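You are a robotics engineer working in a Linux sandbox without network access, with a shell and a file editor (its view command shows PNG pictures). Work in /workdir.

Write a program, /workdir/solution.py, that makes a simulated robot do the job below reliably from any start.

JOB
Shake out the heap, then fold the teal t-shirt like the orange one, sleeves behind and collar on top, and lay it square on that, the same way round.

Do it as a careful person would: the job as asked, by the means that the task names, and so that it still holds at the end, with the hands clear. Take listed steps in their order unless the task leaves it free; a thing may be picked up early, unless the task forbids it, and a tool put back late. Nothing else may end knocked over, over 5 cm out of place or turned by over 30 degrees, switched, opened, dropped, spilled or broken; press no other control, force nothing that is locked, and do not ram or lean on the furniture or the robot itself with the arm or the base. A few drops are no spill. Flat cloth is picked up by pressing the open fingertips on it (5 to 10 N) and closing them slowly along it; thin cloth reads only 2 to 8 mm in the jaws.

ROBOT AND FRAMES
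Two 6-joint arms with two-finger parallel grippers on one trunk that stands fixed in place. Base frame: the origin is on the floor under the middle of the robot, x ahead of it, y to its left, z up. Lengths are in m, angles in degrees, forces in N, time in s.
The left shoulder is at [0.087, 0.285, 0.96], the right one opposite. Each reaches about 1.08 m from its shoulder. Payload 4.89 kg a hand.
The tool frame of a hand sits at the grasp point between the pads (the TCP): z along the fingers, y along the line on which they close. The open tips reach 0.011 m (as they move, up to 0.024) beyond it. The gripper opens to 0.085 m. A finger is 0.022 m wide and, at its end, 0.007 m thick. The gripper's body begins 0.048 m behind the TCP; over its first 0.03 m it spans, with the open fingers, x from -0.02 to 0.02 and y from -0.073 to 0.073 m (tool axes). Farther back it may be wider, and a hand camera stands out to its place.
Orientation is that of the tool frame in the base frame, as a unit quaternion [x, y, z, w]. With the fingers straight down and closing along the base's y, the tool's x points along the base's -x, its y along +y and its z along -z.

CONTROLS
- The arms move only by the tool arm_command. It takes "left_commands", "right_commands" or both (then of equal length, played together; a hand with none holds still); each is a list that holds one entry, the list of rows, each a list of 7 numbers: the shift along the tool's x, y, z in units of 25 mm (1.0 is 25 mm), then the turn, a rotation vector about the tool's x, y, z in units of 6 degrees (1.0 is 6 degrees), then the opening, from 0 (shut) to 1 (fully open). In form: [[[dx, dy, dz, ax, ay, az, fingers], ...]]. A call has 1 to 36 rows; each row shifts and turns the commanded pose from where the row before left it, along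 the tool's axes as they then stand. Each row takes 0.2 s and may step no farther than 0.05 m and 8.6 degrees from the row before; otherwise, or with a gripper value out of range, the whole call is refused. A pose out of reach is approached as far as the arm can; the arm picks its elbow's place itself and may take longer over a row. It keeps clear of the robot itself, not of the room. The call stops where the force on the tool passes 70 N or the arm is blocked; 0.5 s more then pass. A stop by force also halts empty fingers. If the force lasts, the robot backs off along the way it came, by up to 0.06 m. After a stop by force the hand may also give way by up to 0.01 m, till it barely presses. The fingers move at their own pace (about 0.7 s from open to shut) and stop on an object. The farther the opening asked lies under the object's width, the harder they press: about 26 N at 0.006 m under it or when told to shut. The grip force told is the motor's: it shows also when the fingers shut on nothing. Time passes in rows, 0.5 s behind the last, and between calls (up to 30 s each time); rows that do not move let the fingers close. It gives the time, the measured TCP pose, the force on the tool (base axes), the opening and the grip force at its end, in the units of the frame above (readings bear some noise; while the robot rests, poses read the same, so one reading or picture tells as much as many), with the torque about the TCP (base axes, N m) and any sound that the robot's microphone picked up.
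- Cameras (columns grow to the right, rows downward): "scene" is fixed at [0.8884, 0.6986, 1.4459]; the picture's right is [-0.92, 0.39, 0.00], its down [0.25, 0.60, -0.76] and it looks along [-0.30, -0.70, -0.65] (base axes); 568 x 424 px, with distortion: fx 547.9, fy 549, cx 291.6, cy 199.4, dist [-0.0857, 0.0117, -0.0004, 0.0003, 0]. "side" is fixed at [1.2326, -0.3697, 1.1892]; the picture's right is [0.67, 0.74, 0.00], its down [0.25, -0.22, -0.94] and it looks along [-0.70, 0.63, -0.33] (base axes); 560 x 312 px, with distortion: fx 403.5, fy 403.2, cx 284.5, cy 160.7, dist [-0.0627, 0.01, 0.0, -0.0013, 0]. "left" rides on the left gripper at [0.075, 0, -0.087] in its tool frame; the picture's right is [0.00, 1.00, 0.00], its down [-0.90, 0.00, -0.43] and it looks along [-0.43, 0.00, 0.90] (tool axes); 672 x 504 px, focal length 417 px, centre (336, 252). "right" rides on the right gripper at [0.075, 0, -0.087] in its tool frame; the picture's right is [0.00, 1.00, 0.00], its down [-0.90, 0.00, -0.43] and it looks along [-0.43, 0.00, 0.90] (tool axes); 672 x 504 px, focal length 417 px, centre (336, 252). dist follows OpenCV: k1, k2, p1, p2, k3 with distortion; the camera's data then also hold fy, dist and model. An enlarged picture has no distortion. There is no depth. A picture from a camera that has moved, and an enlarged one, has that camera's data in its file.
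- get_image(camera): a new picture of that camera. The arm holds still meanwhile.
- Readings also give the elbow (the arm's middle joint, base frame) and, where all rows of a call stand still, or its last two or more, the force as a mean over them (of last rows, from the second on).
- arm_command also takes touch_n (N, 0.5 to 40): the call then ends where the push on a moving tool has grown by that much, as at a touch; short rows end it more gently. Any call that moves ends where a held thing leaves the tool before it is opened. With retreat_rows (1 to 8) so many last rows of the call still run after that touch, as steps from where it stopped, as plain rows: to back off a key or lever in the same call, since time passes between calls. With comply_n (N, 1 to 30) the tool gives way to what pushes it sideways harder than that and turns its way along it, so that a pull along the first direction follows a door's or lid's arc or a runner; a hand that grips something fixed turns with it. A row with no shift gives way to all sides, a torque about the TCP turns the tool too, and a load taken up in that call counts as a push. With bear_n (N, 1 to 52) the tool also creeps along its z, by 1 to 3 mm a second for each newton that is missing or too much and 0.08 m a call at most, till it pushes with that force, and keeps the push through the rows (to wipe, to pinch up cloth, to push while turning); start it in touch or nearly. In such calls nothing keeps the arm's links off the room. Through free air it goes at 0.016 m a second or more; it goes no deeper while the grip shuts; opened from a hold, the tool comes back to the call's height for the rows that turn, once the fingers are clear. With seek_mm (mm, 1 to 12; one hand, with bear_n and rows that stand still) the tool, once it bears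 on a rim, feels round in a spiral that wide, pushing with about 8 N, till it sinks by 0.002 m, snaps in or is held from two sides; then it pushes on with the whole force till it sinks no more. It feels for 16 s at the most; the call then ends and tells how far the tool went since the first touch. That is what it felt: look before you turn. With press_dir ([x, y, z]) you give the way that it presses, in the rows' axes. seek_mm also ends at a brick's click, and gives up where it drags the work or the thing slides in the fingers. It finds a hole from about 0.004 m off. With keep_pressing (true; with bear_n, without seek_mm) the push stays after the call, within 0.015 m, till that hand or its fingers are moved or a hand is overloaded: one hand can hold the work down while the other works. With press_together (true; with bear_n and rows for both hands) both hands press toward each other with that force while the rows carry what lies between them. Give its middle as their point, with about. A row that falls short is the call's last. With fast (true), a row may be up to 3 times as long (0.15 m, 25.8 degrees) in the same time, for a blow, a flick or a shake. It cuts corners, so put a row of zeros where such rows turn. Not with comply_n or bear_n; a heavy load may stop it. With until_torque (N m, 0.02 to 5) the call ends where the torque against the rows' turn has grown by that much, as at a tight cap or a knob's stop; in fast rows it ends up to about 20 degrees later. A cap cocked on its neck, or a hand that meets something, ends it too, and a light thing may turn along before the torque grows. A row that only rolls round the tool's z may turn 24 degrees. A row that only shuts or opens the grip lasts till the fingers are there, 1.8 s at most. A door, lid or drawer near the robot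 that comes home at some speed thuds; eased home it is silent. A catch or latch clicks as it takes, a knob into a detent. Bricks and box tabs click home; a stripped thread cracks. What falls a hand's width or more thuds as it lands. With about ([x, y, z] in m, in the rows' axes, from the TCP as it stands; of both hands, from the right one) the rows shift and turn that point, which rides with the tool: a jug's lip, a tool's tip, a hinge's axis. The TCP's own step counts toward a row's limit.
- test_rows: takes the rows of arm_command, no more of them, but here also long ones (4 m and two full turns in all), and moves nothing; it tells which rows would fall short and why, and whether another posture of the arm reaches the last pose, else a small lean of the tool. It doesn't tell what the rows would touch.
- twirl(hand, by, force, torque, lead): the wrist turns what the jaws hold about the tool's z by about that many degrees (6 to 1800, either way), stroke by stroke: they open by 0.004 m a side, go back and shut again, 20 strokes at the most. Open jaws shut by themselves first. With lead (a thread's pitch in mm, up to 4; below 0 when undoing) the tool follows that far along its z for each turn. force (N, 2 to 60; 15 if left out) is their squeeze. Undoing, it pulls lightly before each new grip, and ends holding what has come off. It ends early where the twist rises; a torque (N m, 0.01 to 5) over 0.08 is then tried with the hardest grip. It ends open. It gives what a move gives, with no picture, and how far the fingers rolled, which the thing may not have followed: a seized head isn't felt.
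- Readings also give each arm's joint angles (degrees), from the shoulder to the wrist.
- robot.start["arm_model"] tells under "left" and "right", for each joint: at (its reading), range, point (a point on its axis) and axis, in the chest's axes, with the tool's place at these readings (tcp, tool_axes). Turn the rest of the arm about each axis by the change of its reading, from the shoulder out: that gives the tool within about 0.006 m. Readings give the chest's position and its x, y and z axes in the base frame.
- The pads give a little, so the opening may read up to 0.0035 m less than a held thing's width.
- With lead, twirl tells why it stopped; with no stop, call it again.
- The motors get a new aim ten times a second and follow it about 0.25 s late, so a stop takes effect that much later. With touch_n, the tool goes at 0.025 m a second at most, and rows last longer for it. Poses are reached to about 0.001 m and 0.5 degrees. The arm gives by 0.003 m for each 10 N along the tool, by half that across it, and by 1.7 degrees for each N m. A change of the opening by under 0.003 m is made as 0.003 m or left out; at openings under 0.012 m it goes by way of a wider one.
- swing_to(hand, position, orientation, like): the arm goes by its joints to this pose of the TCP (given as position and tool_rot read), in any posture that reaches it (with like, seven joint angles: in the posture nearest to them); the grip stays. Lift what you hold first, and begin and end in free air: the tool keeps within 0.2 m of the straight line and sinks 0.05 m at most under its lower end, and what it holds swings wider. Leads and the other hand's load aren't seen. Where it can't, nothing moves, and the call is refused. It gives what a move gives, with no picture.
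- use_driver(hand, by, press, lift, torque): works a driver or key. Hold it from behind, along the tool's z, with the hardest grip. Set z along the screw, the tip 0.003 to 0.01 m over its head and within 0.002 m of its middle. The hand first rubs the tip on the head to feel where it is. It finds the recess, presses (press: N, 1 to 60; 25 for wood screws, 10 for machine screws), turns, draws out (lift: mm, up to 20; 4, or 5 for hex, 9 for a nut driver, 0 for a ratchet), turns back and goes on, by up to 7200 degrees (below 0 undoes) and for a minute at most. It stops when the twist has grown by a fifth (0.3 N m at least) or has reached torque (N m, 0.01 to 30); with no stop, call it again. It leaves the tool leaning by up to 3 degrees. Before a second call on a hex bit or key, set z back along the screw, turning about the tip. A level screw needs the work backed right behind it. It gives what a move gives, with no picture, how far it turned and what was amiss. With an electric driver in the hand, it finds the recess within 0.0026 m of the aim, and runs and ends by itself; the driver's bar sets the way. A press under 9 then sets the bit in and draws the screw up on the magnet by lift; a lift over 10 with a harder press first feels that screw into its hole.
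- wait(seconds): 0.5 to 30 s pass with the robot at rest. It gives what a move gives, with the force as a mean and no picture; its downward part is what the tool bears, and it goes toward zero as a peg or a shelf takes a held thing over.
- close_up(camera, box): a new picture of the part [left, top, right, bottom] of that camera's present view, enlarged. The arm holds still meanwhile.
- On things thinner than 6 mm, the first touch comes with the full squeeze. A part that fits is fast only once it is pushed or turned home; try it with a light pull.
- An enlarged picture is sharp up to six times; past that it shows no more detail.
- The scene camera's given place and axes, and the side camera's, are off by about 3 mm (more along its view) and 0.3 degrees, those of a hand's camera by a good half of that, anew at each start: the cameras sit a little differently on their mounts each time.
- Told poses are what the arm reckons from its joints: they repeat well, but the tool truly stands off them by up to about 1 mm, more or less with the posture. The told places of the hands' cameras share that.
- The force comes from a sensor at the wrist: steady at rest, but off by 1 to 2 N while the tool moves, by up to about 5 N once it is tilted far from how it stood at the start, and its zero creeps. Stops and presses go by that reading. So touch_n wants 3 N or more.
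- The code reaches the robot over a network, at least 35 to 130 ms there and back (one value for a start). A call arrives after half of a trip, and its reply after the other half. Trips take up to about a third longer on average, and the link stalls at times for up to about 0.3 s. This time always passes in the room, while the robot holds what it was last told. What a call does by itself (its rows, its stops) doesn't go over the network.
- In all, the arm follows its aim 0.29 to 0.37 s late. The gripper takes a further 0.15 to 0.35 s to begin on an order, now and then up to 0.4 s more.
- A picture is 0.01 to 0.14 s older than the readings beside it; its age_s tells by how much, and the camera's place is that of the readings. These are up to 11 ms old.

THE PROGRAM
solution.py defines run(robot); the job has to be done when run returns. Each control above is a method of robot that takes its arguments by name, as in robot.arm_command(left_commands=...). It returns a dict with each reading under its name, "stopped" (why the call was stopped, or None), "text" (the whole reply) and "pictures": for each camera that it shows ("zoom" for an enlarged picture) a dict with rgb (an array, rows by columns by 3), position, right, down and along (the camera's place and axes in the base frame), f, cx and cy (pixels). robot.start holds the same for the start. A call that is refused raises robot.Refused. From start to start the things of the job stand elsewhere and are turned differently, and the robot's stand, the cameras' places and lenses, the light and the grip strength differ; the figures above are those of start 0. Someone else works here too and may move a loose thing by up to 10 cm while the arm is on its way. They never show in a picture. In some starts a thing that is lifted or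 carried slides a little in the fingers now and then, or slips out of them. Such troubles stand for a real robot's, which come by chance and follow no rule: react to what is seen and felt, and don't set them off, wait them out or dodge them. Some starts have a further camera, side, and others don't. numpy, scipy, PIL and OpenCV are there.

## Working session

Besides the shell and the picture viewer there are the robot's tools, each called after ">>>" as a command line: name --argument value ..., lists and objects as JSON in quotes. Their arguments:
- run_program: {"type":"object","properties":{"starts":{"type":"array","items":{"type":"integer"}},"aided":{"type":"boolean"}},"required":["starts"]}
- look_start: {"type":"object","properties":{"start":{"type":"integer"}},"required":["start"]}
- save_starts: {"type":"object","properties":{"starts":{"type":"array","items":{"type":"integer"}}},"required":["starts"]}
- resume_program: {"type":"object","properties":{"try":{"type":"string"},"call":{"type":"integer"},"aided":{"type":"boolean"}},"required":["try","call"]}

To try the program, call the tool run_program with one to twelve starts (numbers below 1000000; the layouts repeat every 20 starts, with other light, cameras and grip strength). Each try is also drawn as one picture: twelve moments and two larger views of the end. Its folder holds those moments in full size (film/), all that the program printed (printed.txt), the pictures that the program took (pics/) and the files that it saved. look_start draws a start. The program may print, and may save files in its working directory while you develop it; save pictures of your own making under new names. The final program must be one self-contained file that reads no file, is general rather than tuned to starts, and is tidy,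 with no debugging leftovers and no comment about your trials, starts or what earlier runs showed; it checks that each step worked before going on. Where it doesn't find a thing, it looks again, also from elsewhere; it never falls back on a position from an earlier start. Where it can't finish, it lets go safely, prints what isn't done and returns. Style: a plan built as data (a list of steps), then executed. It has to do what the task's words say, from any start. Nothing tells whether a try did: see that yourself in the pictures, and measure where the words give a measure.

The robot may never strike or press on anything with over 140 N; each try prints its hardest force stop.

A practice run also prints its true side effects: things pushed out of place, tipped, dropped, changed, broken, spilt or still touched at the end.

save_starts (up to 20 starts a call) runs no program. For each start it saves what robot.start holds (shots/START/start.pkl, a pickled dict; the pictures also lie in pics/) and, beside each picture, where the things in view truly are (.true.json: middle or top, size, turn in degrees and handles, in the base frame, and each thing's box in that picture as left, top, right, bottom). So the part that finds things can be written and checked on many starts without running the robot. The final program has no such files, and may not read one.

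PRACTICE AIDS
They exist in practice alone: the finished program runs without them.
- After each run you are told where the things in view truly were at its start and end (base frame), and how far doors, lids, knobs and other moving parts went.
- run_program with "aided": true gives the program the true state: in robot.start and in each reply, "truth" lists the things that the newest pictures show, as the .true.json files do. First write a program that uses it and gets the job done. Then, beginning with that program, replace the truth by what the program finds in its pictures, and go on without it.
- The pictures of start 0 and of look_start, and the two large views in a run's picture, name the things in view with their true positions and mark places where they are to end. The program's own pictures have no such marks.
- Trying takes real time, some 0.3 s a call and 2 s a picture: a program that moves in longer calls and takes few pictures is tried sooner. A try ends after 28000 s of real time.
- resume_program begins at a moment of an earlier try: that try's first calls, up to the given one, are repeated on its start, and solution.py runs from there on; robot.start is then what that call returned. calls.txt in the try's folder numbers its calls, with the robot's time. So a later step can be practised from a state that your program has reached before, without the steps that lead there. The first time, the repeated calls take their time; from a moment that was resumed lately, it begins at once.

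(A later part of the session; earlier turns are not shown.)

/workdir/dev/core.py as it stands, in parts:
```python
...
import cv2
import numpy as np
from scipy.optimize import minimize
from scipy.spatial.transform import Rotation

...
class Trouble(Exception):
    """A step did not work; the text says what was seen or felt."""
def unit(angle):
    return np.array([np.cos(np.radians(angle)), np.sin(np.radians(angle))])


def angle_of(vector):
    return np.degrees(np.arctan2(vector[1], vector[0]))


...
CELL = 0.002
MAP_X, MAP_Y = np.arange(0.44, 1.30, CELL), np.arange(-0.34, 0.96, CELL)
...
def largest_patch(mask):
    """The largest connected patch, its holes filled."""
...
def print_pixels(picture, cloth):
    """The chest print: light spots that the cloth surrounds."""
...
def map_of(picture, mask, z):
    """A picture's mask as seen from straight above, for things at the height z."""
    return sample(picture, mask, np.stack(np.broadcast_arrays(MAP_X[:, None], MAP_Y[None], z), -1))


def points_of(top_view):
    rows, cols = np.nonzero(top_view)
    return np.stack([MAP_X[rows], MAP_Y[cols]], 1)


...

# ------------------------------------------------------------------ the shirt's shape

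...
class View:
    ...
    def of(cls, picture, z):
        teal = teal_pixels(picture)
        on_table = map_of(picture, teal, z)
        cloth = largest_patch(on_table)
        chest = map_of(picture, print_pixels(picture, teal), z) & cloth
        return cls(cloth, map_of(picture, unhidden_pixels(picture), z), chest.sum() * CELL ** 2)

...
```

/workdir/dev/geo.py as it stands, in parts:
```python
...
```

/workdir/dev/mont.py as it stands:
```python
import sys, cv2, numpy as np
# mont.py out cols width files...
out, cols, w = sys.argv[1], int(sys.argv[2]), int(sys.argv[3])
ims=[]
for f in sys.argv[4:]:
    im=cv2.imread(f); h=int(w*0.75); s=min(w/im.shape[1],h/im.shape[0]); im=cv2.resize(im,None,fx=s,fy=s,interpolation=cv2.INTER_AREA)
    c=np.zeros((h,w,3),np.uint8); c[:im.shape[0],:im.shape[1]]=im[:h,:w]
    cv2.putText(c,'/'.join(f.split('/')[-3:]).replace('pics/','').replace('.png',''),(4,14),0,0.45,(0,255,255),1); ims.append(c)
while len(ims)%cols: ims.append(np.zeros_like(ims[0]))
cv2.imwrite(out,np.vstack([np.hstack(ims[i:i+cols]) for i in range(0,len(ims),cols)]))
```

View /workdir/mine/m.png

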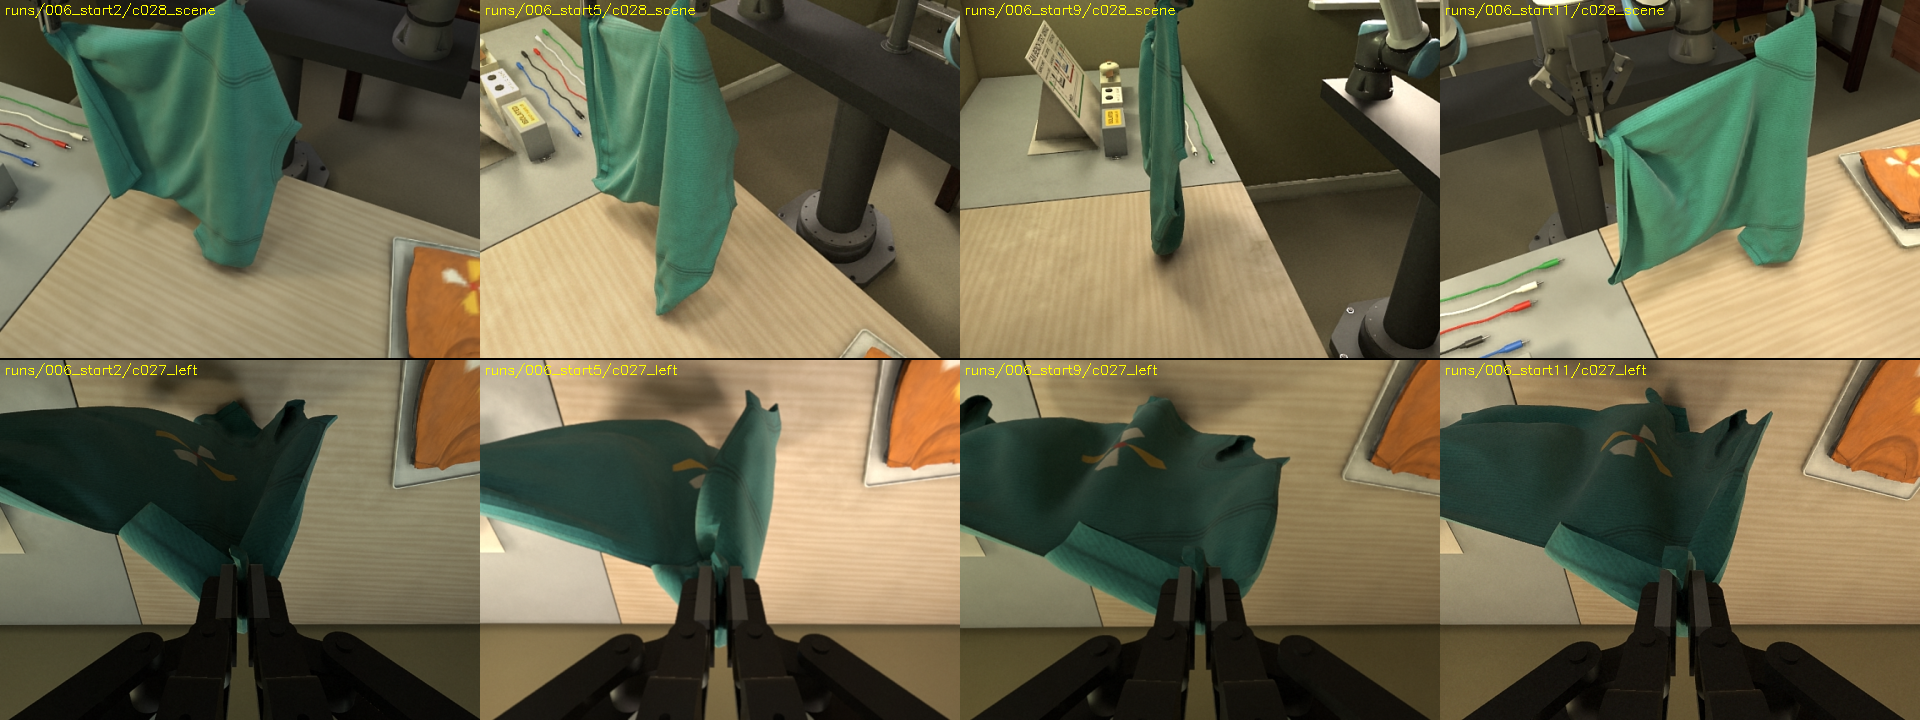

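View /workdir/runs/006_start11/film.png

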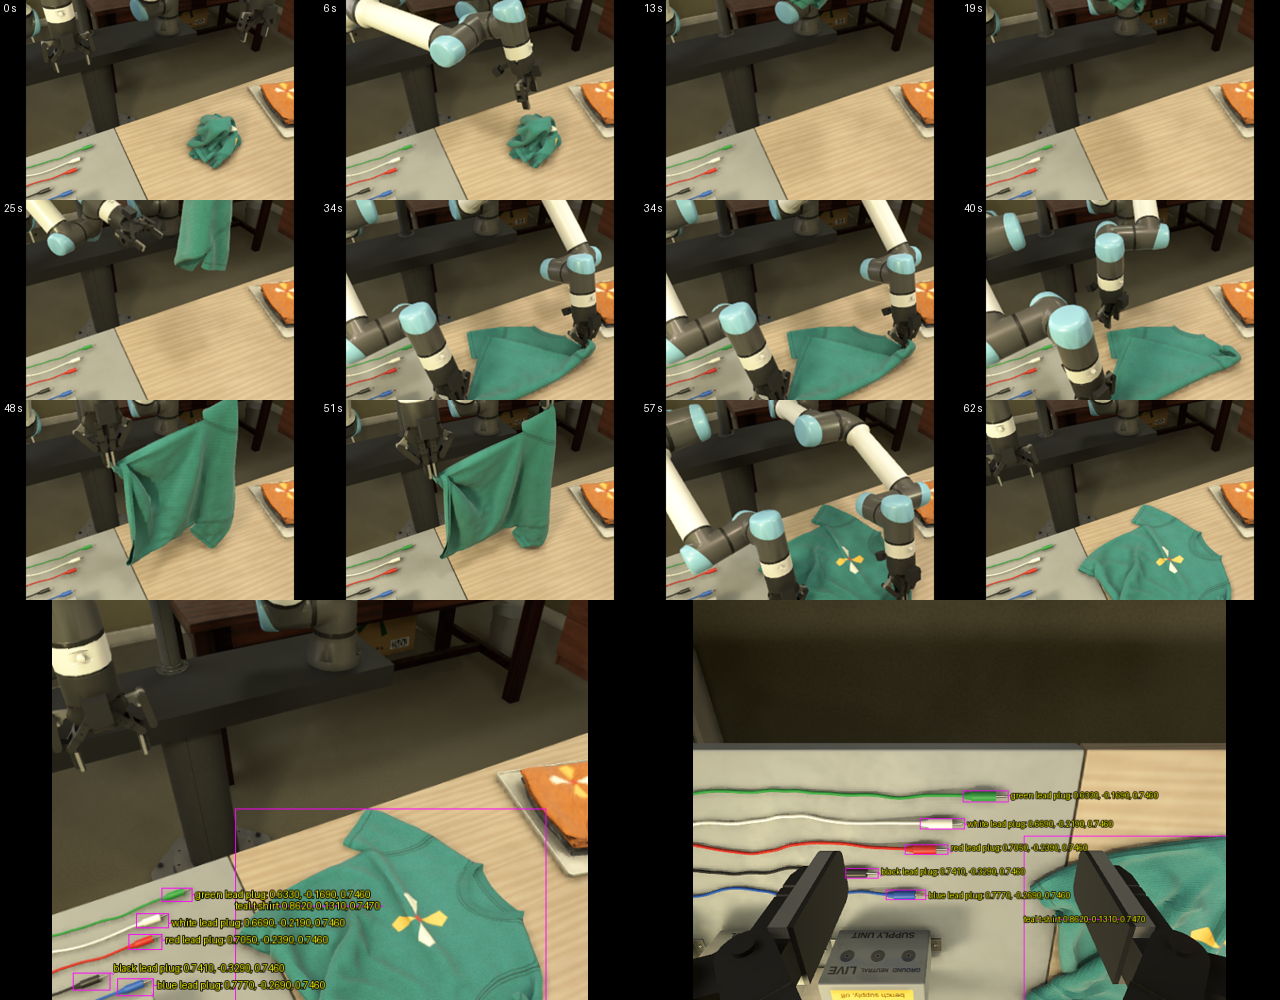

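```bash
cd /workdir; python3 dev/mont.py mine/m.png 4 420 $(for s in 4 0 1 11; do for c in c008_left c010_left c014_right c016_right; do f=runs/006_start$s/$c.png; [ -f $f ] && echo $f || echo runs/006_start6/c010_left.png; done; done); for s in 0 1 3 8 7; do echo $s; sed -n '8,22p' runs/006_start$s/log.txt | grep -E "get_image|lowest_tip|^11|^17" | cut -c1-200; done
```

```text
0
8 take_lowest get_image {'camera': 'left'} [[[0.874, 0.094, 1.325], [0.818, 0.037, 1.385], [0.836, 0.123, 1.292], [0.834, -0.001, 1.261]], [0.793, 0.131, 1.287], 1.517, 0.11]
    lowest_tip [0.686 0.209 1.227]
10 take_lowest get_image {'camera': 'left'} [[[0.877, 0.093, 1.325], [0.82, 0.037, 1.385], [0.84, 0.123, 1.291], [0.839, 0.003, 1.26]], [0.797, 0.131, 1.286], 1.516, 0.11]
    lowest_tip [0.759 0.097 1.275]
11 20.3/528 take_lowest | L [0.763, 0.095, 1.274] o2.4 F[0, 1, -1] | R [0.76, 0.052, 1.48] o8.4 F[0, 3, 2] 
14 take_lowest get_image {'camera': 'right'} [[[0.787, 0.235, 1.073], [0.782, 0.104, 0.971], [0.805, 0.241, 1.127], [0.754, 0.209, 1.382]], [0.759, 0.239, 1.409], 1.501, 0.11]
    lowest_tip [0.887 0.349 0.968]
16 take_lowest get_image {'camera': 'right'} [[[0.786, 0.232, 1.072], [0.779, 0.1, 0.971], [0.8, 0.241, 1.126], [0.755, 0.209, 1.381]], [0.758, 0.24, 1.409], 1.5, 0.11]
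    lowest_tip [0.77  0.104 0.998]
17 33.3/742 take_lowest | L [0.739, 0.2, 1.48] o2.4 F[0, 2, -2] | R [0.774, 0.106, 0.998] o2.4 F[0, 3, 3] 
1
8 take_lowest get_image {'camera': 'left'} [[[0.876, 0.109, 1.341], [0.829, 0.043, 1.397], [0.838, 0.125, 1.297], [0.848, 0.004, 1.261]], [0.783, 0.131, 1.285], 1.522, 0.1]
    lowest_tip [0.69  0.209 1.225]
10 take_lowest get_image {'camera': 'left'} [[[0.875, 0.109, 1.341], [0.829, 0.043, 1.397], [0.836, 0.124, 1.297], [0.848, 0.006, 1.261]], [0.783, 0.13, 1.285], 1.522, 0.1]
    lowest_tip [0.768 0.103 1.273]
11 21.0/469 take_lowest | L [0.773, 0.102, 1.272] o2.0 F[-7, -1, 1] | R [0.762, 0.05, 1.48] o10.9 F[3, -4, 2] 
14 take_lowest get_image {'camera': 'right'} [[[0.765, 0.192, 1.007], [0.76, 0.174, 0.993], [0.802, 0.222, 1.242], [0.825, 0.178, 1.255]], [0.755, 0.194, 1.491], 1.5, 0.08]
    lowest_tip [0.794 0.352 0.968]
16 take_lowest get_image {'camera': 'right'} [[[0.76, 0.185, 1.007], [0.754, 0.167, 0.993], [0.802, 0.215, 1.24], [0.82, 0.168, 1.254]], [0.755, 0.195, 1.491], 1.5, 0.08]
    lowest_tip [0.758 0.2   0.992]
17 33.4/659 take_lowest | L [0.739, 0.2, 1.48] o2.0 F[-8, -2, 0] | R [0.762, 0.203, 0.992] o4.8 F[3, -4, 2] 
3
8 take_lowest get_image {'camera': 'left'} [[[0.873, 0.096, 1.335], [0.821, 0.039, 1.393], [0.828, 0.12, 1.295], [0.868, 0.027, 1.267]], [0.783, 0.132, 1.289], 1.522, 0.1]
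    lowest_tip [0.694 0.206 1.232]
10 take_lowest get_image {'camera': 'left'} [[[0.873, 0.096, 1.335], [0.821, 0.039, 1.392], [0.829, 0.121, 1.295], [0.869, 0.024, 1.267]], [0.784, 0.133, 1.289], 1.522, 0.1]
    lowest_tip [0.771 0.056 1.28 ]
11 20.2/452 take_lowest | L [0.776, 0.054, 1.28] o5.3 F[2, 1, -1] | R [0.76, 0.047, 1.48] o10.6 F[0, -2, 0] 
14 take_lowest get_image {'camera': 'right'} [[[0.737, 0.23, 1.084], [0.779, 0.105, 0.995], [0.824, 0.17, 1.155], [0.801, 0.217, 1.39]], [0.827, 0.206, 1.425], 1.503, 0.1]
    lowest_tip [0.829 0.255 1.016]
16 take_lowest get_image {'camera': 'right'} [[[0.736, 0.229, 1.084], [0.786, 0.099, 0.996], [0.824, 0.17, 1.155], [0.8, 0.216, 1.39]], [0.826, 0.206, 1.424], 1.503, 0.11]
    lowest_tip [0.758 0.105 1.022]
17 32.6/674 take_lowest | L [0.741, 0.2, 1.481] o5.3 F[2, 0, -2] | R [0.763, 0.108, 1.021] o3.0 F[0, -1, 0] 
8
8 take_lowest get_image {'camera': 'left'} [[[0.869, 0.108, 1.331], [0.826, 0.037, 1.389], [0.824, 0.117, 1.288], [0.874, 0.029, 1.267]], [0.787, 0.128, 1.283], 1.522, 0.11]
    lowest_tip [0.694 0.213 1.232]
10 take_lowest get_image {'camera': 'left'} [[[0.871, 0.108, 1.332], [0.826, 0.038, 1.389], [0.824, 0.119, 1.288], [0.874, 0.031, 1.268]], [0.787, 0.13, 1.284], 1.522, 0.11]
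    lowest_tip [0.771 0.094 1.28 ]
11 19.2/459 take_lowest | L [0.777, 0.092, 1.279] o19.5 F[-1, 0, 1] | R [0.76, 0.052, 1.48] o8.8 F[-1, 6, -4] 
14 take_lowest get_image {'camera': 'right'} [[[0.757, 0.15, 1.014], [0.757, 0.135, 1.009], [0.78, 0.235, 1.242], [0.806, 0.183, 1.249]], [0.759, 0.195, 1.482], 1.502, 0.09]
    lowest_tip [0.8   0.345 0.963]
16 take_lowest get_image {'camera': 'right'} [[[0.751, 0.162, 1.013], [0.749, 0.147, 1.008], [0.785, 0.236, 1.242], [0.805, 0.181, 1.248]], [0.759, 0.195, 1.482], 1.502, 0.09]
    lowest_tip [0.752 0.182 0.987]
17 30.4/646 take_lowest | L [0.741, 0.2, 1.48] o2.3 F[-1, -1, 0] | R [0.756, 0.184, 0.985] o16.1 F[-2, 6, -3] 
7
8 take_lowest get_image {'camera': 'left'} [[[0.79, 0.08, 1.289], [0.799, 0.115, 1.388], [0.863, 0.101, 1.302], [0.745, 0.122, 1.243]], [0.887, 0.057, 1.353], 1.532, 0.11]
    lowest_tip [0.69  0.209 1.232]
10 take_lowest get_image {'camera': 'left'} [[[0.79, 0.082, 1.289], [0.799, 0.116, 1.388], [0.862, 0.104, 1.303], [0.741, 0.124, 1.244]], [0.887, 0.06, 1.354], 1.532, 0.11]
    lowest_tip [0.752 0.118 1.262]
11 18.6/350 take_lowest | L [0.756, 0.116, 1.261] o4.8 F[0, 1, -1] | R [0.759, 0.05, 1.479] o6.8 F[-1, -2, 0] 
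14 take_lowest get_image {'camera': 'right'} [[[0.719, 0.239, 1.162], [0.673, 0.218, 0.988], [0.781, 0.231, 1.039], [0.741, 0.208, 1.457]], [0.731, 0.267, 1.302], 1.504, 0.11]
    lowest_tip [0.685 0.261 1.016]
16 take_lowest get_image {'camera': 'right'} [[[0.737, 0.208, 1.156], [0.681, 0.17, 0.985], [0.805, 0.195, 1.038], [0.741, 0.208, 1.457]], [0.748, 0.256, 1.295], 1.504, 0.12]
    lowest_tip [0.678 0.158 1.022]
17 28.3/570 take_lowest | L [0.741, 0.201, 1.48] o4.8 F[1, 1, -1] | R [0.682, 0.161, 1.02] o3.2 F[-1, -2, 0] 
```

View /workdir/mine/m.png

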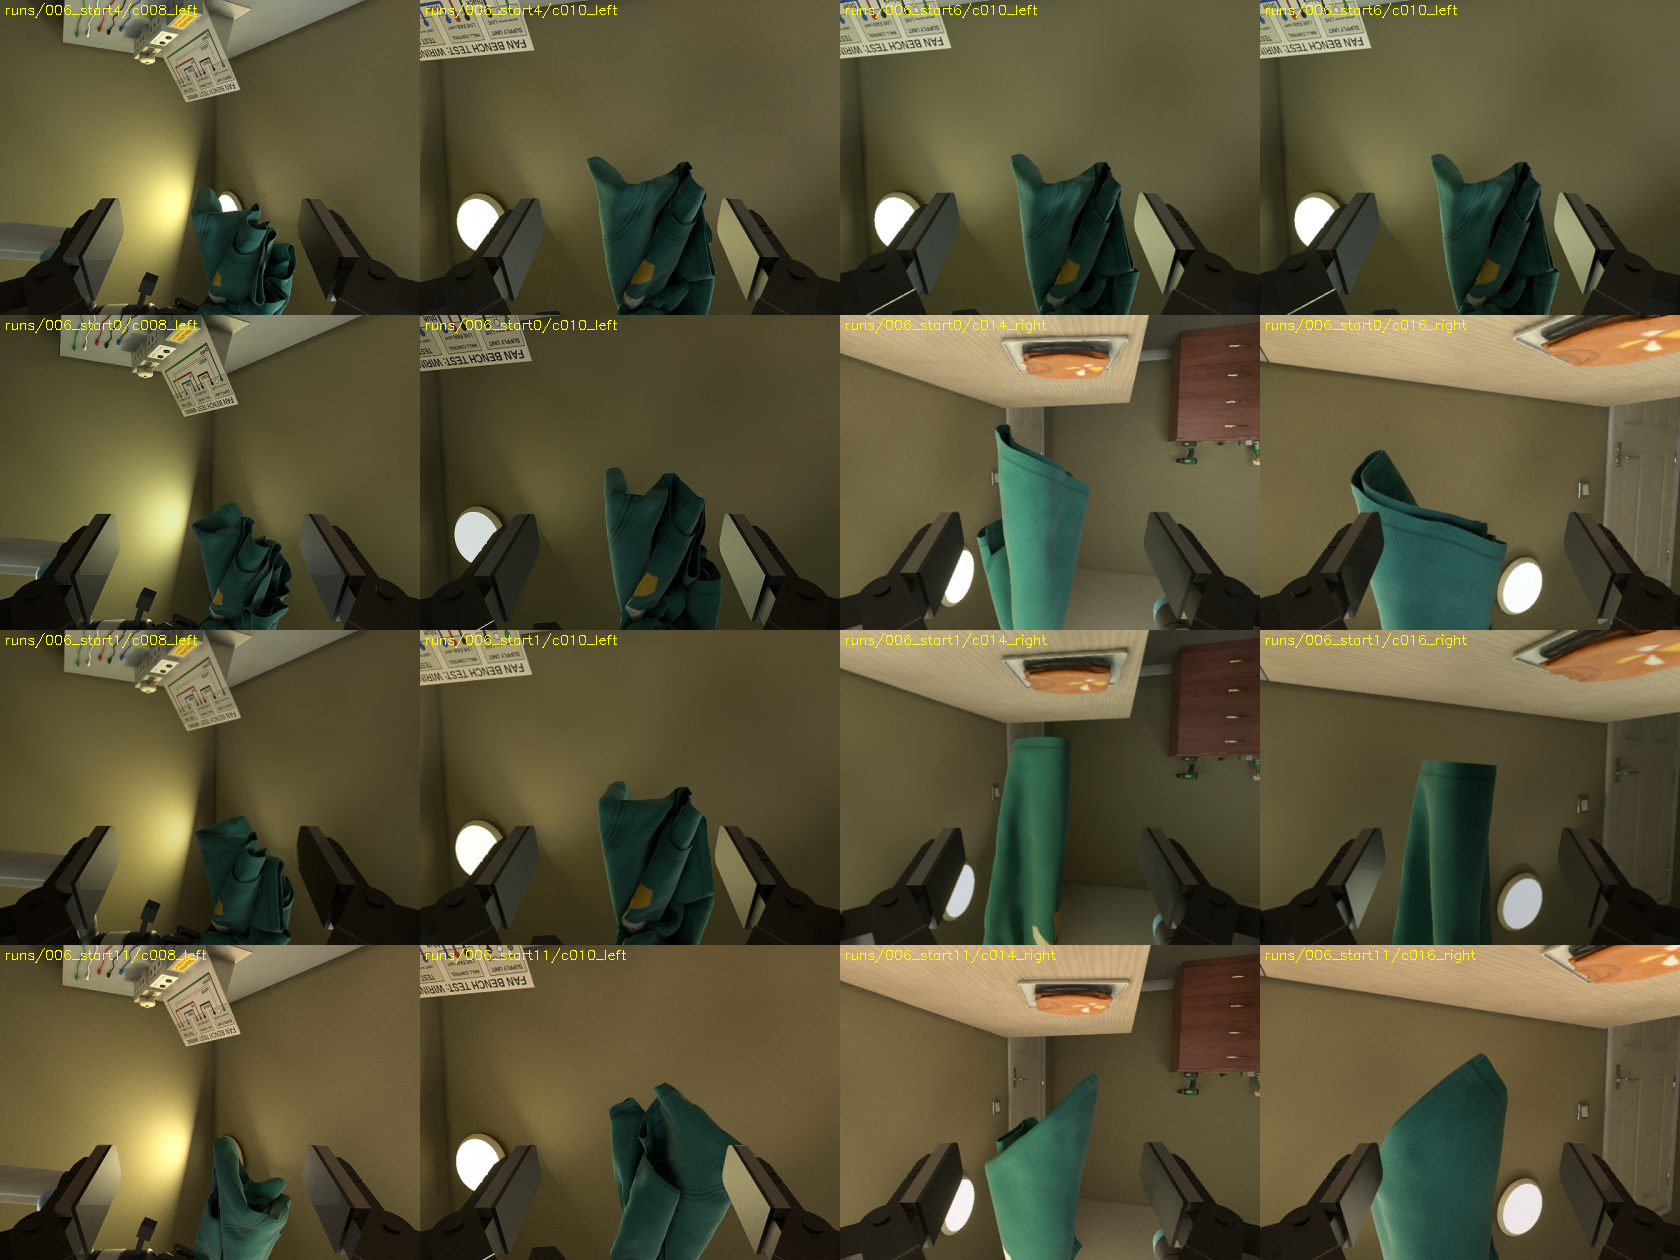

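```bash
cd /workdir; cat dev/geo.py | head -50; cat > mine/o.py <<'E'
import sys; sys.path.insert(0,'/workdir/dev')
import geo,cv2,numpy as np
G={}; exec(open('/workdir/dev/core.py').read(),G)
for s in (5,11,2,9):
    p=geo.load(f'/workdir/runs/006_start{s}/c032_left.png')
    v=G['View'].of(p,0.744)
    c=max(cv2.findContours(v.cloth.astype(np.uint8),cv2.RETR_EXTERNAL,cv2.CHAIN_APPROX_NONE)[0],key=len)
    a=cv2.approxPolyDP(c,2.5,True)[:,0]
    P=np.stack([G['MAP_X'][a[:,1]],G['MAP_Y'][a[:,0]]],1)
    print(s,[(tuple(q.round(3).tolist()),round(float(np.linalg.norm(q-P[i-1])),3)) for i,q in enumerate(P)])
E
python3 mine/o.py
```

```text
import json, numpy as np, cv2
def load(f):
    p=json.load(open(f.replace('.png','.json'))); p={k:(np.array(v) if isinstance(v,list) else v) for k,v in p.items()}
    p['rgb']=cv2.imread(f)[...,::-1].copy(); return p
def project(p,X):
    d=np.asarray(X,float)-p['position']; z=d@p['along']; x=d@p['right']/z; y=d@p['down']/z
    if 'dist' in p:
        k1,k2,p1,p2,k3=p['dist']; r=x*x+y*y; s=1+k1*r+k2*r*r+k3*r**3
        x,y=x*s+2*p1*x*y+p2*(r+2*x*x), y*s+p1*(r+2*y*y)+2*p2*x*y
    return np.stack([p['cx']+p['f']*x,p['cy']+p.get('fy',p['f'])*y],-1),z
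def ortho(p,z,x0=0.4,x1=1.35,y0=-0.35,y1=0.85,res=0.0015):
    xs=np.arange(x1,x0,-res); ys=np.arange(y1,y0,-res)
    X=np.stack(np.broadcast_arrays(xs[:,None],ys[None],z),-1)
    uv,d=project(p,X); uv[d<0.02]=-1
    return cv2.remap(p['rgb'],uv[...,0].astype('f4'),uv[...,1].astype('f4'),cv2.INTER_LINEAR)
def grid(im,x1=1.35,y1=0.85,res=0.0015,step=0.1):
    im=im.copy()
    for x in np.arange(0,1.5,step):
        r=int(round((x1-x)/res)); cv2.line(im,(0,r),(im.shape[1],r),(255,255,255),1); cv2.putText(im,'%.2f'%x,(0,r-2),0,0.4,(255,0,0),1)
    for y in np.arange(-0.5,1,step):
        c=int(round((y1-y)/res)); cv2.line(im,(c,0),(c,im.shape[0]),(255,255,255),1); cv2.putText(im,'%.2f'%y,(c+2,12),0,0.4,(255,0,0),1)
    return im
5 [((0.644, 0.284), 0.117), ((0.652, 0.242), 0.043), ((0.678, 0.204), 0.046), ((0.718, 0.204), 0.04), ((0.716, 0.14), 0.064), ((0.752, -0.068), 0.211), ((0.954, -0.08), 0.202), ((0.974, -0.072), 0.022), ((0.972, -0.038), 0.034), ((1.018, 0.052), 0.101), ((1.056, 0.176), 0.13), ((1.08, 0.182), 0.025), ((1.112, 0.22), 0.05), ((1.014, 0.268), 0.109), ((0.906, 0.306), 0.114), ((0.872, 0.326), 0.039), ((0.866, 0.344), 0.019), ((0.856, 0.348), 0.011), ((0.752, 0.33), 0.106)]
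11 [((0.6, 0.242), 0.109), ((0.596, 0.226), 0.016), ((0.652, 0.148), 0.096), ((0.682, 0.166), 0.035), ((0.69, 0.162), 0.009), ((0.716, -0.01), 0.174), ((0.738, -0.066), 0.06), ((0.766, -0.106), 0.049), ((0.792, -0.094), 0.029), ((0.808, -0.068), 0.031), ((0.886, -0.058), 0.079), ((0.928, -0.042), 0.045), ((0.946, -0.048), 0.019), ((0.99, -0.094), 0.064), ((1.018, -0.092), 0.028), ((1.01, -0.058), 0.035), ((1.012, 0.0), 0.058), ((1.044, 0.14), 0.144), ((1.062, 0.146), 0.019), ((1.096, 0.206), 0.069), ((1.084, 0.24), 0.036), ((1.05, 0.28), 0.052), ((0.95, 0.324), 0.109), ((0.932, 0.342), 0.025), ((0.906, 0.332), 0.028), ((0.854, 0.33), 0.052), ((0.814, 0.344), 0.042), ((0.79, 0.328), 0.029), ((0.694, 0.298), 0.101)]
2 [((0.59, 0.226), 0.01), ((0.644, 0.15), 0.093), ((0.686, 0.154), 0.042), ((0.698, 0.062), 0.093), ((0.71, 0.034), 0.03), ((0.746, -0.006), 0.054), ((0.818, -0.044), 0.081), ((0.922, -0.06), 0.105), ((0.936, -0.086), 0.03), ((0.958, -0.09), 0.022), ((0.978, -0.072), 0.027), ((0.958, -0.026), 0.05), ((1.028, 0.122), 0.164), ((1.034, 0.15), 0.029), ((1.054, 0.166), 0.026), ((1.09, 0.232), 0.075), ((1.084, 0.25), 0.019), ((1.034, 0.292), 0.065), ((0.936, 0.334), 0.107), ((0.924, 0.348), 0.018), ((0.87, 0.334), 0.056), ((0.828, 0.338), 0.042), ((0.806, 0.348), 0.024), ((0.794, 0.336), 0.017), ((0.664, 0.286), 0.139), ((0.59, 0.236), 0.089)]
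9 [((0.606, 0.164), 0.021), ((0.672, 0.094), 0.096), ((0.682, 0.092), 0.01), ((0.704, 0.108), 0.027), ((0.714, 0.104), 0.011), ((0.74, 0.032), 0.077), ((0.822, -0.12), 0.173), ((0.846, -0.132), 0.027), ((0.936, -0.076), 0.106), ((0.954, -0.098), 0.028), ((0.972, -0.1), 0.018), ((0.992, -0.09), 0.022), ((1.016, -0.046), 0.05), ((1.002, 0.004), 0.052), ((1.03, 0.116), 0.115), ((1.078, 0.17), 0.072), ((1.094, 0.208), 0.041), ((1.086, 0.226), 0.02), ((1.07, 0.228), 0.016), ((1.052, 0.246), 0.025), ((1.006, 0.27), 0.052), ((0.944, 0.292), 0.066), ((0.93, 0.306), 0.02), ((0.858, 0.29), 0.074), ((0.81, 0.3), 0.049), ((0.69, 0.238), 0.135), ((0.616, 0.182), 0.093)]
```

```bash
cd /workdir; cp dev/core.py dev/core_v1.py; cp dev/job.py dev/job_v1.py
python3 - <<'E'
s=open('dev/core.py').read()
i=s.index("# ------------------------------------------------------------------ the shirt's shape")
s=s[:i].replace("from scipy.optimize import minimize\n","")
s+='''# ------------------------------------------------------------------ shapes on the table

# Half of the shirt's pattern: u across from its middle, v down from the top of its collar.
COLLAR, CUFF_TOP, CUFF_LOW = np.array([0.059, 0.0]), np.array([0.270, 0.118]), np.array([0.215, 0.208])
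ARMPIT, HEM = np.array([0.175, 0.195]), np.array([0.160, 0.465])
NECK = np.array([[-COLLAR[0], 0], [-0.03, 0.012], [0.03, 0.012]])
SLEEVE_EDGE = np.vstack([NECK, COLLAR, CUFF_TOP, CUFF_LOW])
SIDE_EDGE = np.vstack([SLEEVE_EDGE, ARMPIT, HEM, HEM - [0.1, 0]])


@dataclass
class Lie:
    """Where the pattern lies: the top of its collar, the direction of its hem, and which side counts as u > 0."""
    origin: np.ndarray
    turn: float
    side: int = 1
    misfit: float = 0.0

    def direction(self, uv):
        return np.asarray(uv) @ np.array([self.side * unit(self.turn + 90), unit(self.turn)])

    def place(self, uv):
        return self.origin + self.direction(uv)

    def in_pattern(self, xy):
        return (np.asarray(xy) - self.origin) @ self.direction(np.eye(2)).T


@dataclass
class Box:
    """The rectangle round a folded shirt; ahead is the direction of its collar end."""
    middle: np.ndarray
    ahead: float
    length: float
    width: float

    @classmethod
    def around(cls, points, roughly_ahead):
        def at(ahead):
            axes = np.array([unit(ahead), unit(ahead + 90)])
            low, high = np.percentile(points @ axes.T, [0.2, 99.8], axis=0)
            return cls((low + high) / 2 @ axes, ahead, *(high - low + CELL))
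        return min((at(roughly_ahead + turn) for turn in np.arange(-40, 40.1, 0.5)), key=lambda b: b.length * b.width)

    def place(self, along, across=0.0):
        return self.middle + along * unit(self.ahead) + across * unit(self.ahead + 90)


class View:
    """A cloth as seen from straight above."""

    def __init__(self, picture, colour, z):
        pixels = colour(picture)
        self.cloth = largest_patch(map_of(picture, pixels, z))
        self.area = self.cloth.sum() * CELL ** 2
        self.points = points_of(self.cloth)
        self.chest_print = points_of(map_of(picture, print_pixels(picture, pixels), z) & self.cloth)
        self.outline = points_of(self.cloth & ~ndimage.binary_erosion(self.cloth))
        self.inside = CELL * (ndimage.distance_transform_edt(self.cloth) - ndimage.distance_transform_edt(~self.cloth))

    @property
    def face_up(self):
        return len(self.chest_print) * CELL ** 2 > 0.001

    def depth_at(self, xy):
        """How far inside the cloth the points lie; negative outside."""
        cells = np.round((xy - [MAP_X[0], MAP_Y[0]]) / CELL).astype(int)
        return self.inside[cells[..., 0].clip(0, len(MAP_X) - 1), cells[..., 1].clip(0, len(MAP_Y) - 1)]

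    def fit(self, edge, sides=(1, -1), turns=range(0, 360, 3)):
        """The lie in which a stretch of the pattern's edge best follows the outline."""
        probes, wanted = [], []
        for a, b in zip(edge, edge[1:]):
            inward = unit(angle_of(b - a) + 90)
            for point in np.linspace(a, b, int(np.linalg.norm(b - a) / 0.015) + 3)[1:-1]:
                probes += [point + 0.008 * inward, point - 0.008 * inward]
                wanted += [0.008, -0.008]
        best = Lie(np.zeros(2), 0, misfit=np.inf)
        for side in sides:
            for turn in turns:
                lie = Lie(np.zeros(2), turn, side)
                origins = self.outline[::2] - lie.direction((COLLAR + CUFF_TOP) / 2)
                errors = np.abs(self.depth_at(origins[:, None] + lie.direction(probes)) - wanted)
                misfits = np.minimum(errors, 0.02).mean(1)
                if misfits.min() < best.misfit:
                    best = Lie(origins[misfits.argmin()], turn, side, misfits.min())
        return best

    def corner(self, near, outward, within=0.045):
        """The cloth's outermost point in a direction, close to where a corner is expected."""
        points = self.points[np.linalg.norm(self.points - near, axis=1) < within]
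        if len(points) < 20:
            raise Trouble('a corner of the shirt is not where its outline puts it')
        out = points @ outward
        return points[out > out.max() - 0.003].mean(0)

    def along_edge(self, corner, way):
        """The point of the outline that lies as far from the corner as the way is long, nearest to its end."""
        ring = self.outline[np.abs(np.linalg.norm(self.outline - corner, axis=1) - np.linalg.norm(way)) < 1.5 * CELL]
        if not len(ring):
            raise Trouble('an edge of the shirt is not where its outline puts it')
        return ring[np.argmin(np.linalg.norm(ring - corner - way, axis=1))]

    def folded_box(self):
        """The box of a folded shirt that lies face up: its print sits away from the collar."""
        if not self.face_up:
            raise Trouble('the folded shirt shows no print')
        return Box.around(self.points, angle_of(self.points.mean(0) - self.chest_print.mean(0)))
'''
s=s.replace("import numpy as np\n","import numpy as np\nfrom scipy import ndimage\n",1)
open('dev/core.py','w').write(s)
E
cat > mine/o.py <<'E'
import sys,time,json,glob; sys.path.insert(0,'/workdir/dev')
import geo,cv2,numpy as np
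exec(open('/workdir/dev/core.py').read())
def draw(p,v,lies,name):
    im=p['rgb'][...,::-1].copy()
    for lie,edge,c in lies:
        P=lie.place(edge); uv=geo.project(p,np.c_[P,np.full(len(P),.744)])[0]
        cv2.polylines(im,[np.round(uv).astype(np.int32)],False,c,1)
    cv2.imwrite(name,im[20:380,100:560])
if __name__=='__main__':
  for f in sorted(glob.glob('/workdir/runs/006_*/c021_left.png'))+sorted(glob.glob('/workdir/runs/006_*/c032_left.png')):
    p=geo.load(f); t=time.time(); v=View(p,teal_pixels,0.744); a=v.fit(SLEEVE_EDGE); t=time.time()-t; b=v.fit(SIDE_EDGE)
    n=f.split('/')[-2][9:]+f.split('/')[-1][:4]
    print(n,round(v.area,3),v.face_up,a.turn,a.side,round(a.misfit*1000,1),'|',b.turn,b.side,round(b.misfit*1000,1),round(t,2))
    draw(p,v,[(a,SLEEVE_EDGE,(0,0,255))],f'/tmp/t/f{n}.png')
  for s in range(12):
    p=geo.load(f'/workdir/runs/006_start{s}/c002_left.png'); v=View(p,orange_pixels,0.778); b=v.folded_box()
    T=[t for t in json.load(open(glob.glob(f'/workdir/shots/{s}/**/*scene.true.json',recursive=True)[0])) if 'orange' in t['name']]
    print(s,b.middle.round(3),round(b.ahead-90,1),round(b.length,3),round(b.width,3),len(v.chest_print),{k:T[0][k] for k in T[0] if k in('middle','turn_deg','turn')} if T else '')
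E
python3 mine/o.py; python3 dev/mont.py mine/m.png 5 340 /tmp/t/f*.png
```

```text
0c021 0.1 False 297 -1 4.5 | 300 -1 9.5 0.23
1c021 0.06 False 285 -1 6.8 | 282 -1 6.9 0.18
11c021 0.103 False 312 -1 2.6 | 312 -1 5.8 0.23
2c021 0.115 False 315 -1 1.8 | 315 -1 3.7 0.21
3c021 0.095 False 297 -1 3.3 | 297 -1 8.8 0.19
5c021 0.111 False 318 -1 5.0 | 315 -1 6.8 0.2
7c021 0.101 False 321 -1 2.3 | 321 -1 7.5 0.2
8c021 0.063 False 213 1 6.2 | 273 -1 9.1 0.19
9c021 0.105 False 315 -1 1.9 | 315 -1 5.3 0.24
11c032 0.145 True 264 -1 3.2 | 273 -1 8.7 0.23
2c032 0.133 True 267 -1 3.4 | 267 -1 9.6 0.21
5c032 0.125 True 339 -1 7.4 | 267 -1 10.2 0.21
9c032 0.126 True 270 -1 3.5 | 273 1 9.5 0.2Traceback (most recent call last):
  File "/workdir/mine/o.py", line 18, in <module>
    T=[t for t in json.load(open(glob.glob(f'/workdir/shots/{s}/**/*scene.true.json',recursive=True)[0])) if 'orange' in t['name']]
                                                                                                                         ~^^^^^^^^
TypeError: string indices must be integers, not 'str'
```

View /workdir/mine/m.png

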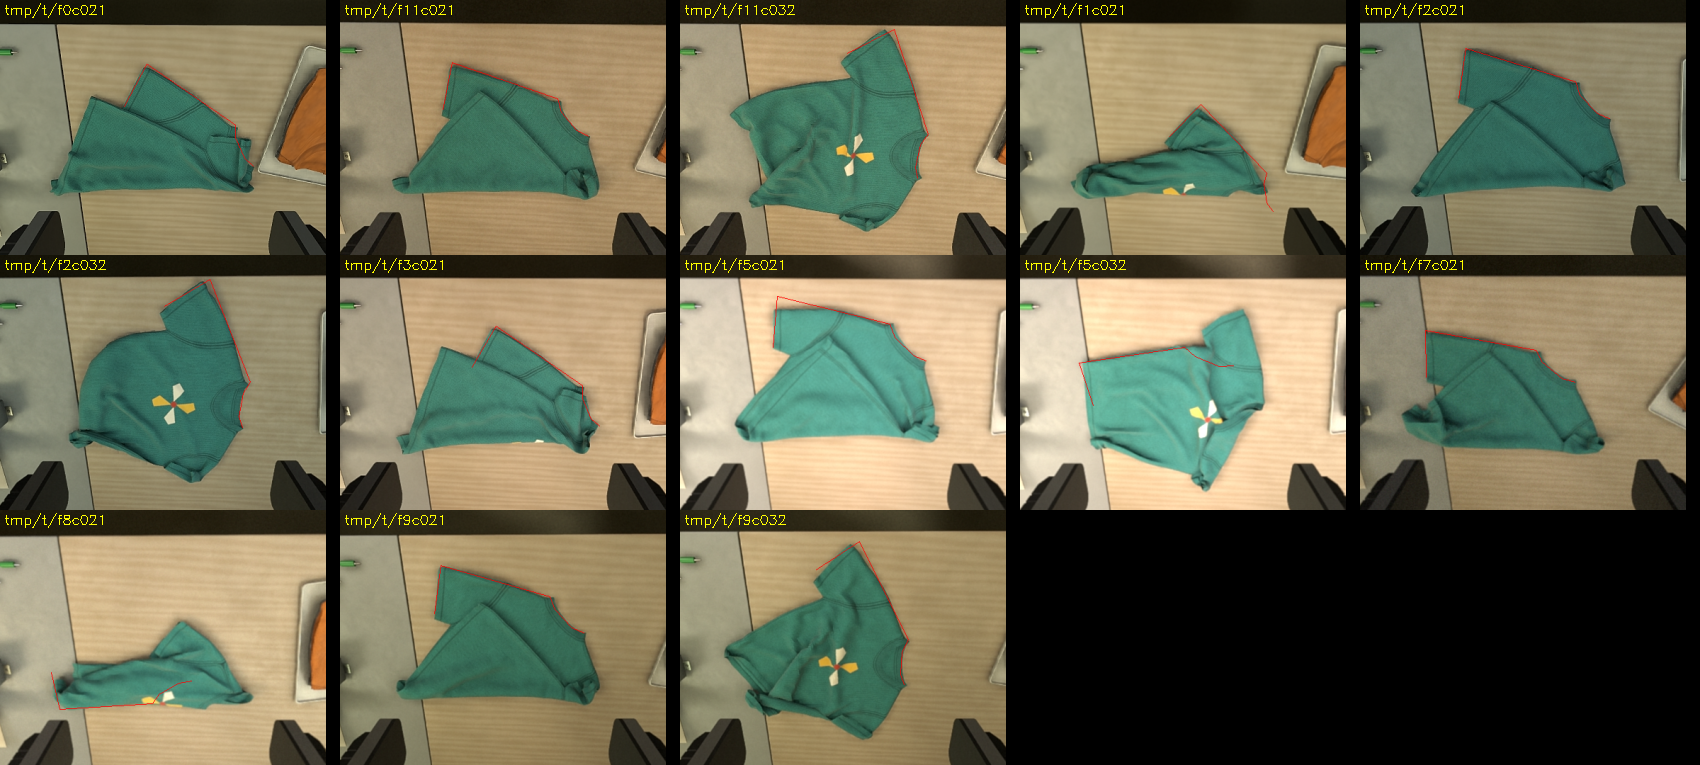

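```bash
cd /workdir; python3 - <<'E'
import sys,json,glob; sys.path.insert(0,'/workdir/dev')
import geo,cv2,numpy as np
exec(open('/workdir/dev/core.py').read())
for s in range(12):
    p=geo.load(f'/workdir/runs/006_start{s}/c002_left.png'); v=View(p,orange_pixels,0.778); b=v.folded_box()
    J=json.load(open(glob.glob(f'/workdir/shots/{s}/**/*scene.true.json',recursive=True)[0]))
    L=J if isinstance(J,list) else [x for k in J for x in (J[k] if isinstance(J[k],list) else [])]
    T=[t for t in L if isinstance(t,dict) and 'orange' in t.get('name','')]
    print(s,b.middle.round(3),round(b.ahead-90,1),round(b.length,3),round(b.width,3),len(v.chest_print),{k:T[0][k] for k in T[0] if k in('middle','size') or 'turn' in k or 'yaw' in k} if T else '')
E
python3 - <<'E'
import cv2
im=cv2.imread('/workdir/runs/006_start3/c002_left.png')[40:300,190:470]
cv2.imwrite('/workdir/mine/m.png',cv2.resize(im,None,fx=3,fy=3,interpolation=cv2.INTER_CUBIC))
E
```

```text
0 [0.783 0.539] -102.5 0.232 0.207 672 {'size': [0.215, 0.244, 0.021], 'yaw': -102.0}
1 [0.772 0.54 ] -95.3 0.229 0.205 638 {'size': [0.215, 0.244, 0.021], 'yaw': -96.0}
2 [0.762 0.633] -77.7 0.23 0.205 708 {'size': [0.215, 0.244, 0.021], 'yaw': -78.0}
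3 [0.774 0.589] -85.8 0.23 0.206 644 {'size': [0.215, 0.244, 0.021], 'yaw': -85.0}
4 [0.79  0.575] -110.4 0.229 0.205 761 {'size': [0.215, 0.244, 0.021], 'yaw': -110.0}
5 [0.762 0.623] -80.5 0.229 0.203 694 {'size': [0.215, 0.244, 0.021], 'yaw': -81.0}
6 [0.786 0.576] -72.7 0.228 0.203 910 {'size': [0.215, 0.244, 0.021], 'yaw': -73.0}
7 [0.782 0.628] -115.9 0.229 0.206 423 {'size': [0.215, 0.244, 0.021], 'yaw': -116.0}
8 [0.805 0.592] -81.3 0.231 0.204 777 {'size': [0.215, 0.244, 0.021], 'yaw': -82.0}
9 [0.786 0.661] -100.7 0.23 0.208 381 {'size': [0.215, 0.244, 0.021], 'yaw': -99.0}
10 [0.806 0.568] -99.7 0.231 0.207 797 
11 [0.786 0.628] -103.7 0.232 0.208 357 {'size': [0.215, 0.244, 0.021], 'yaw': -103.0}
```

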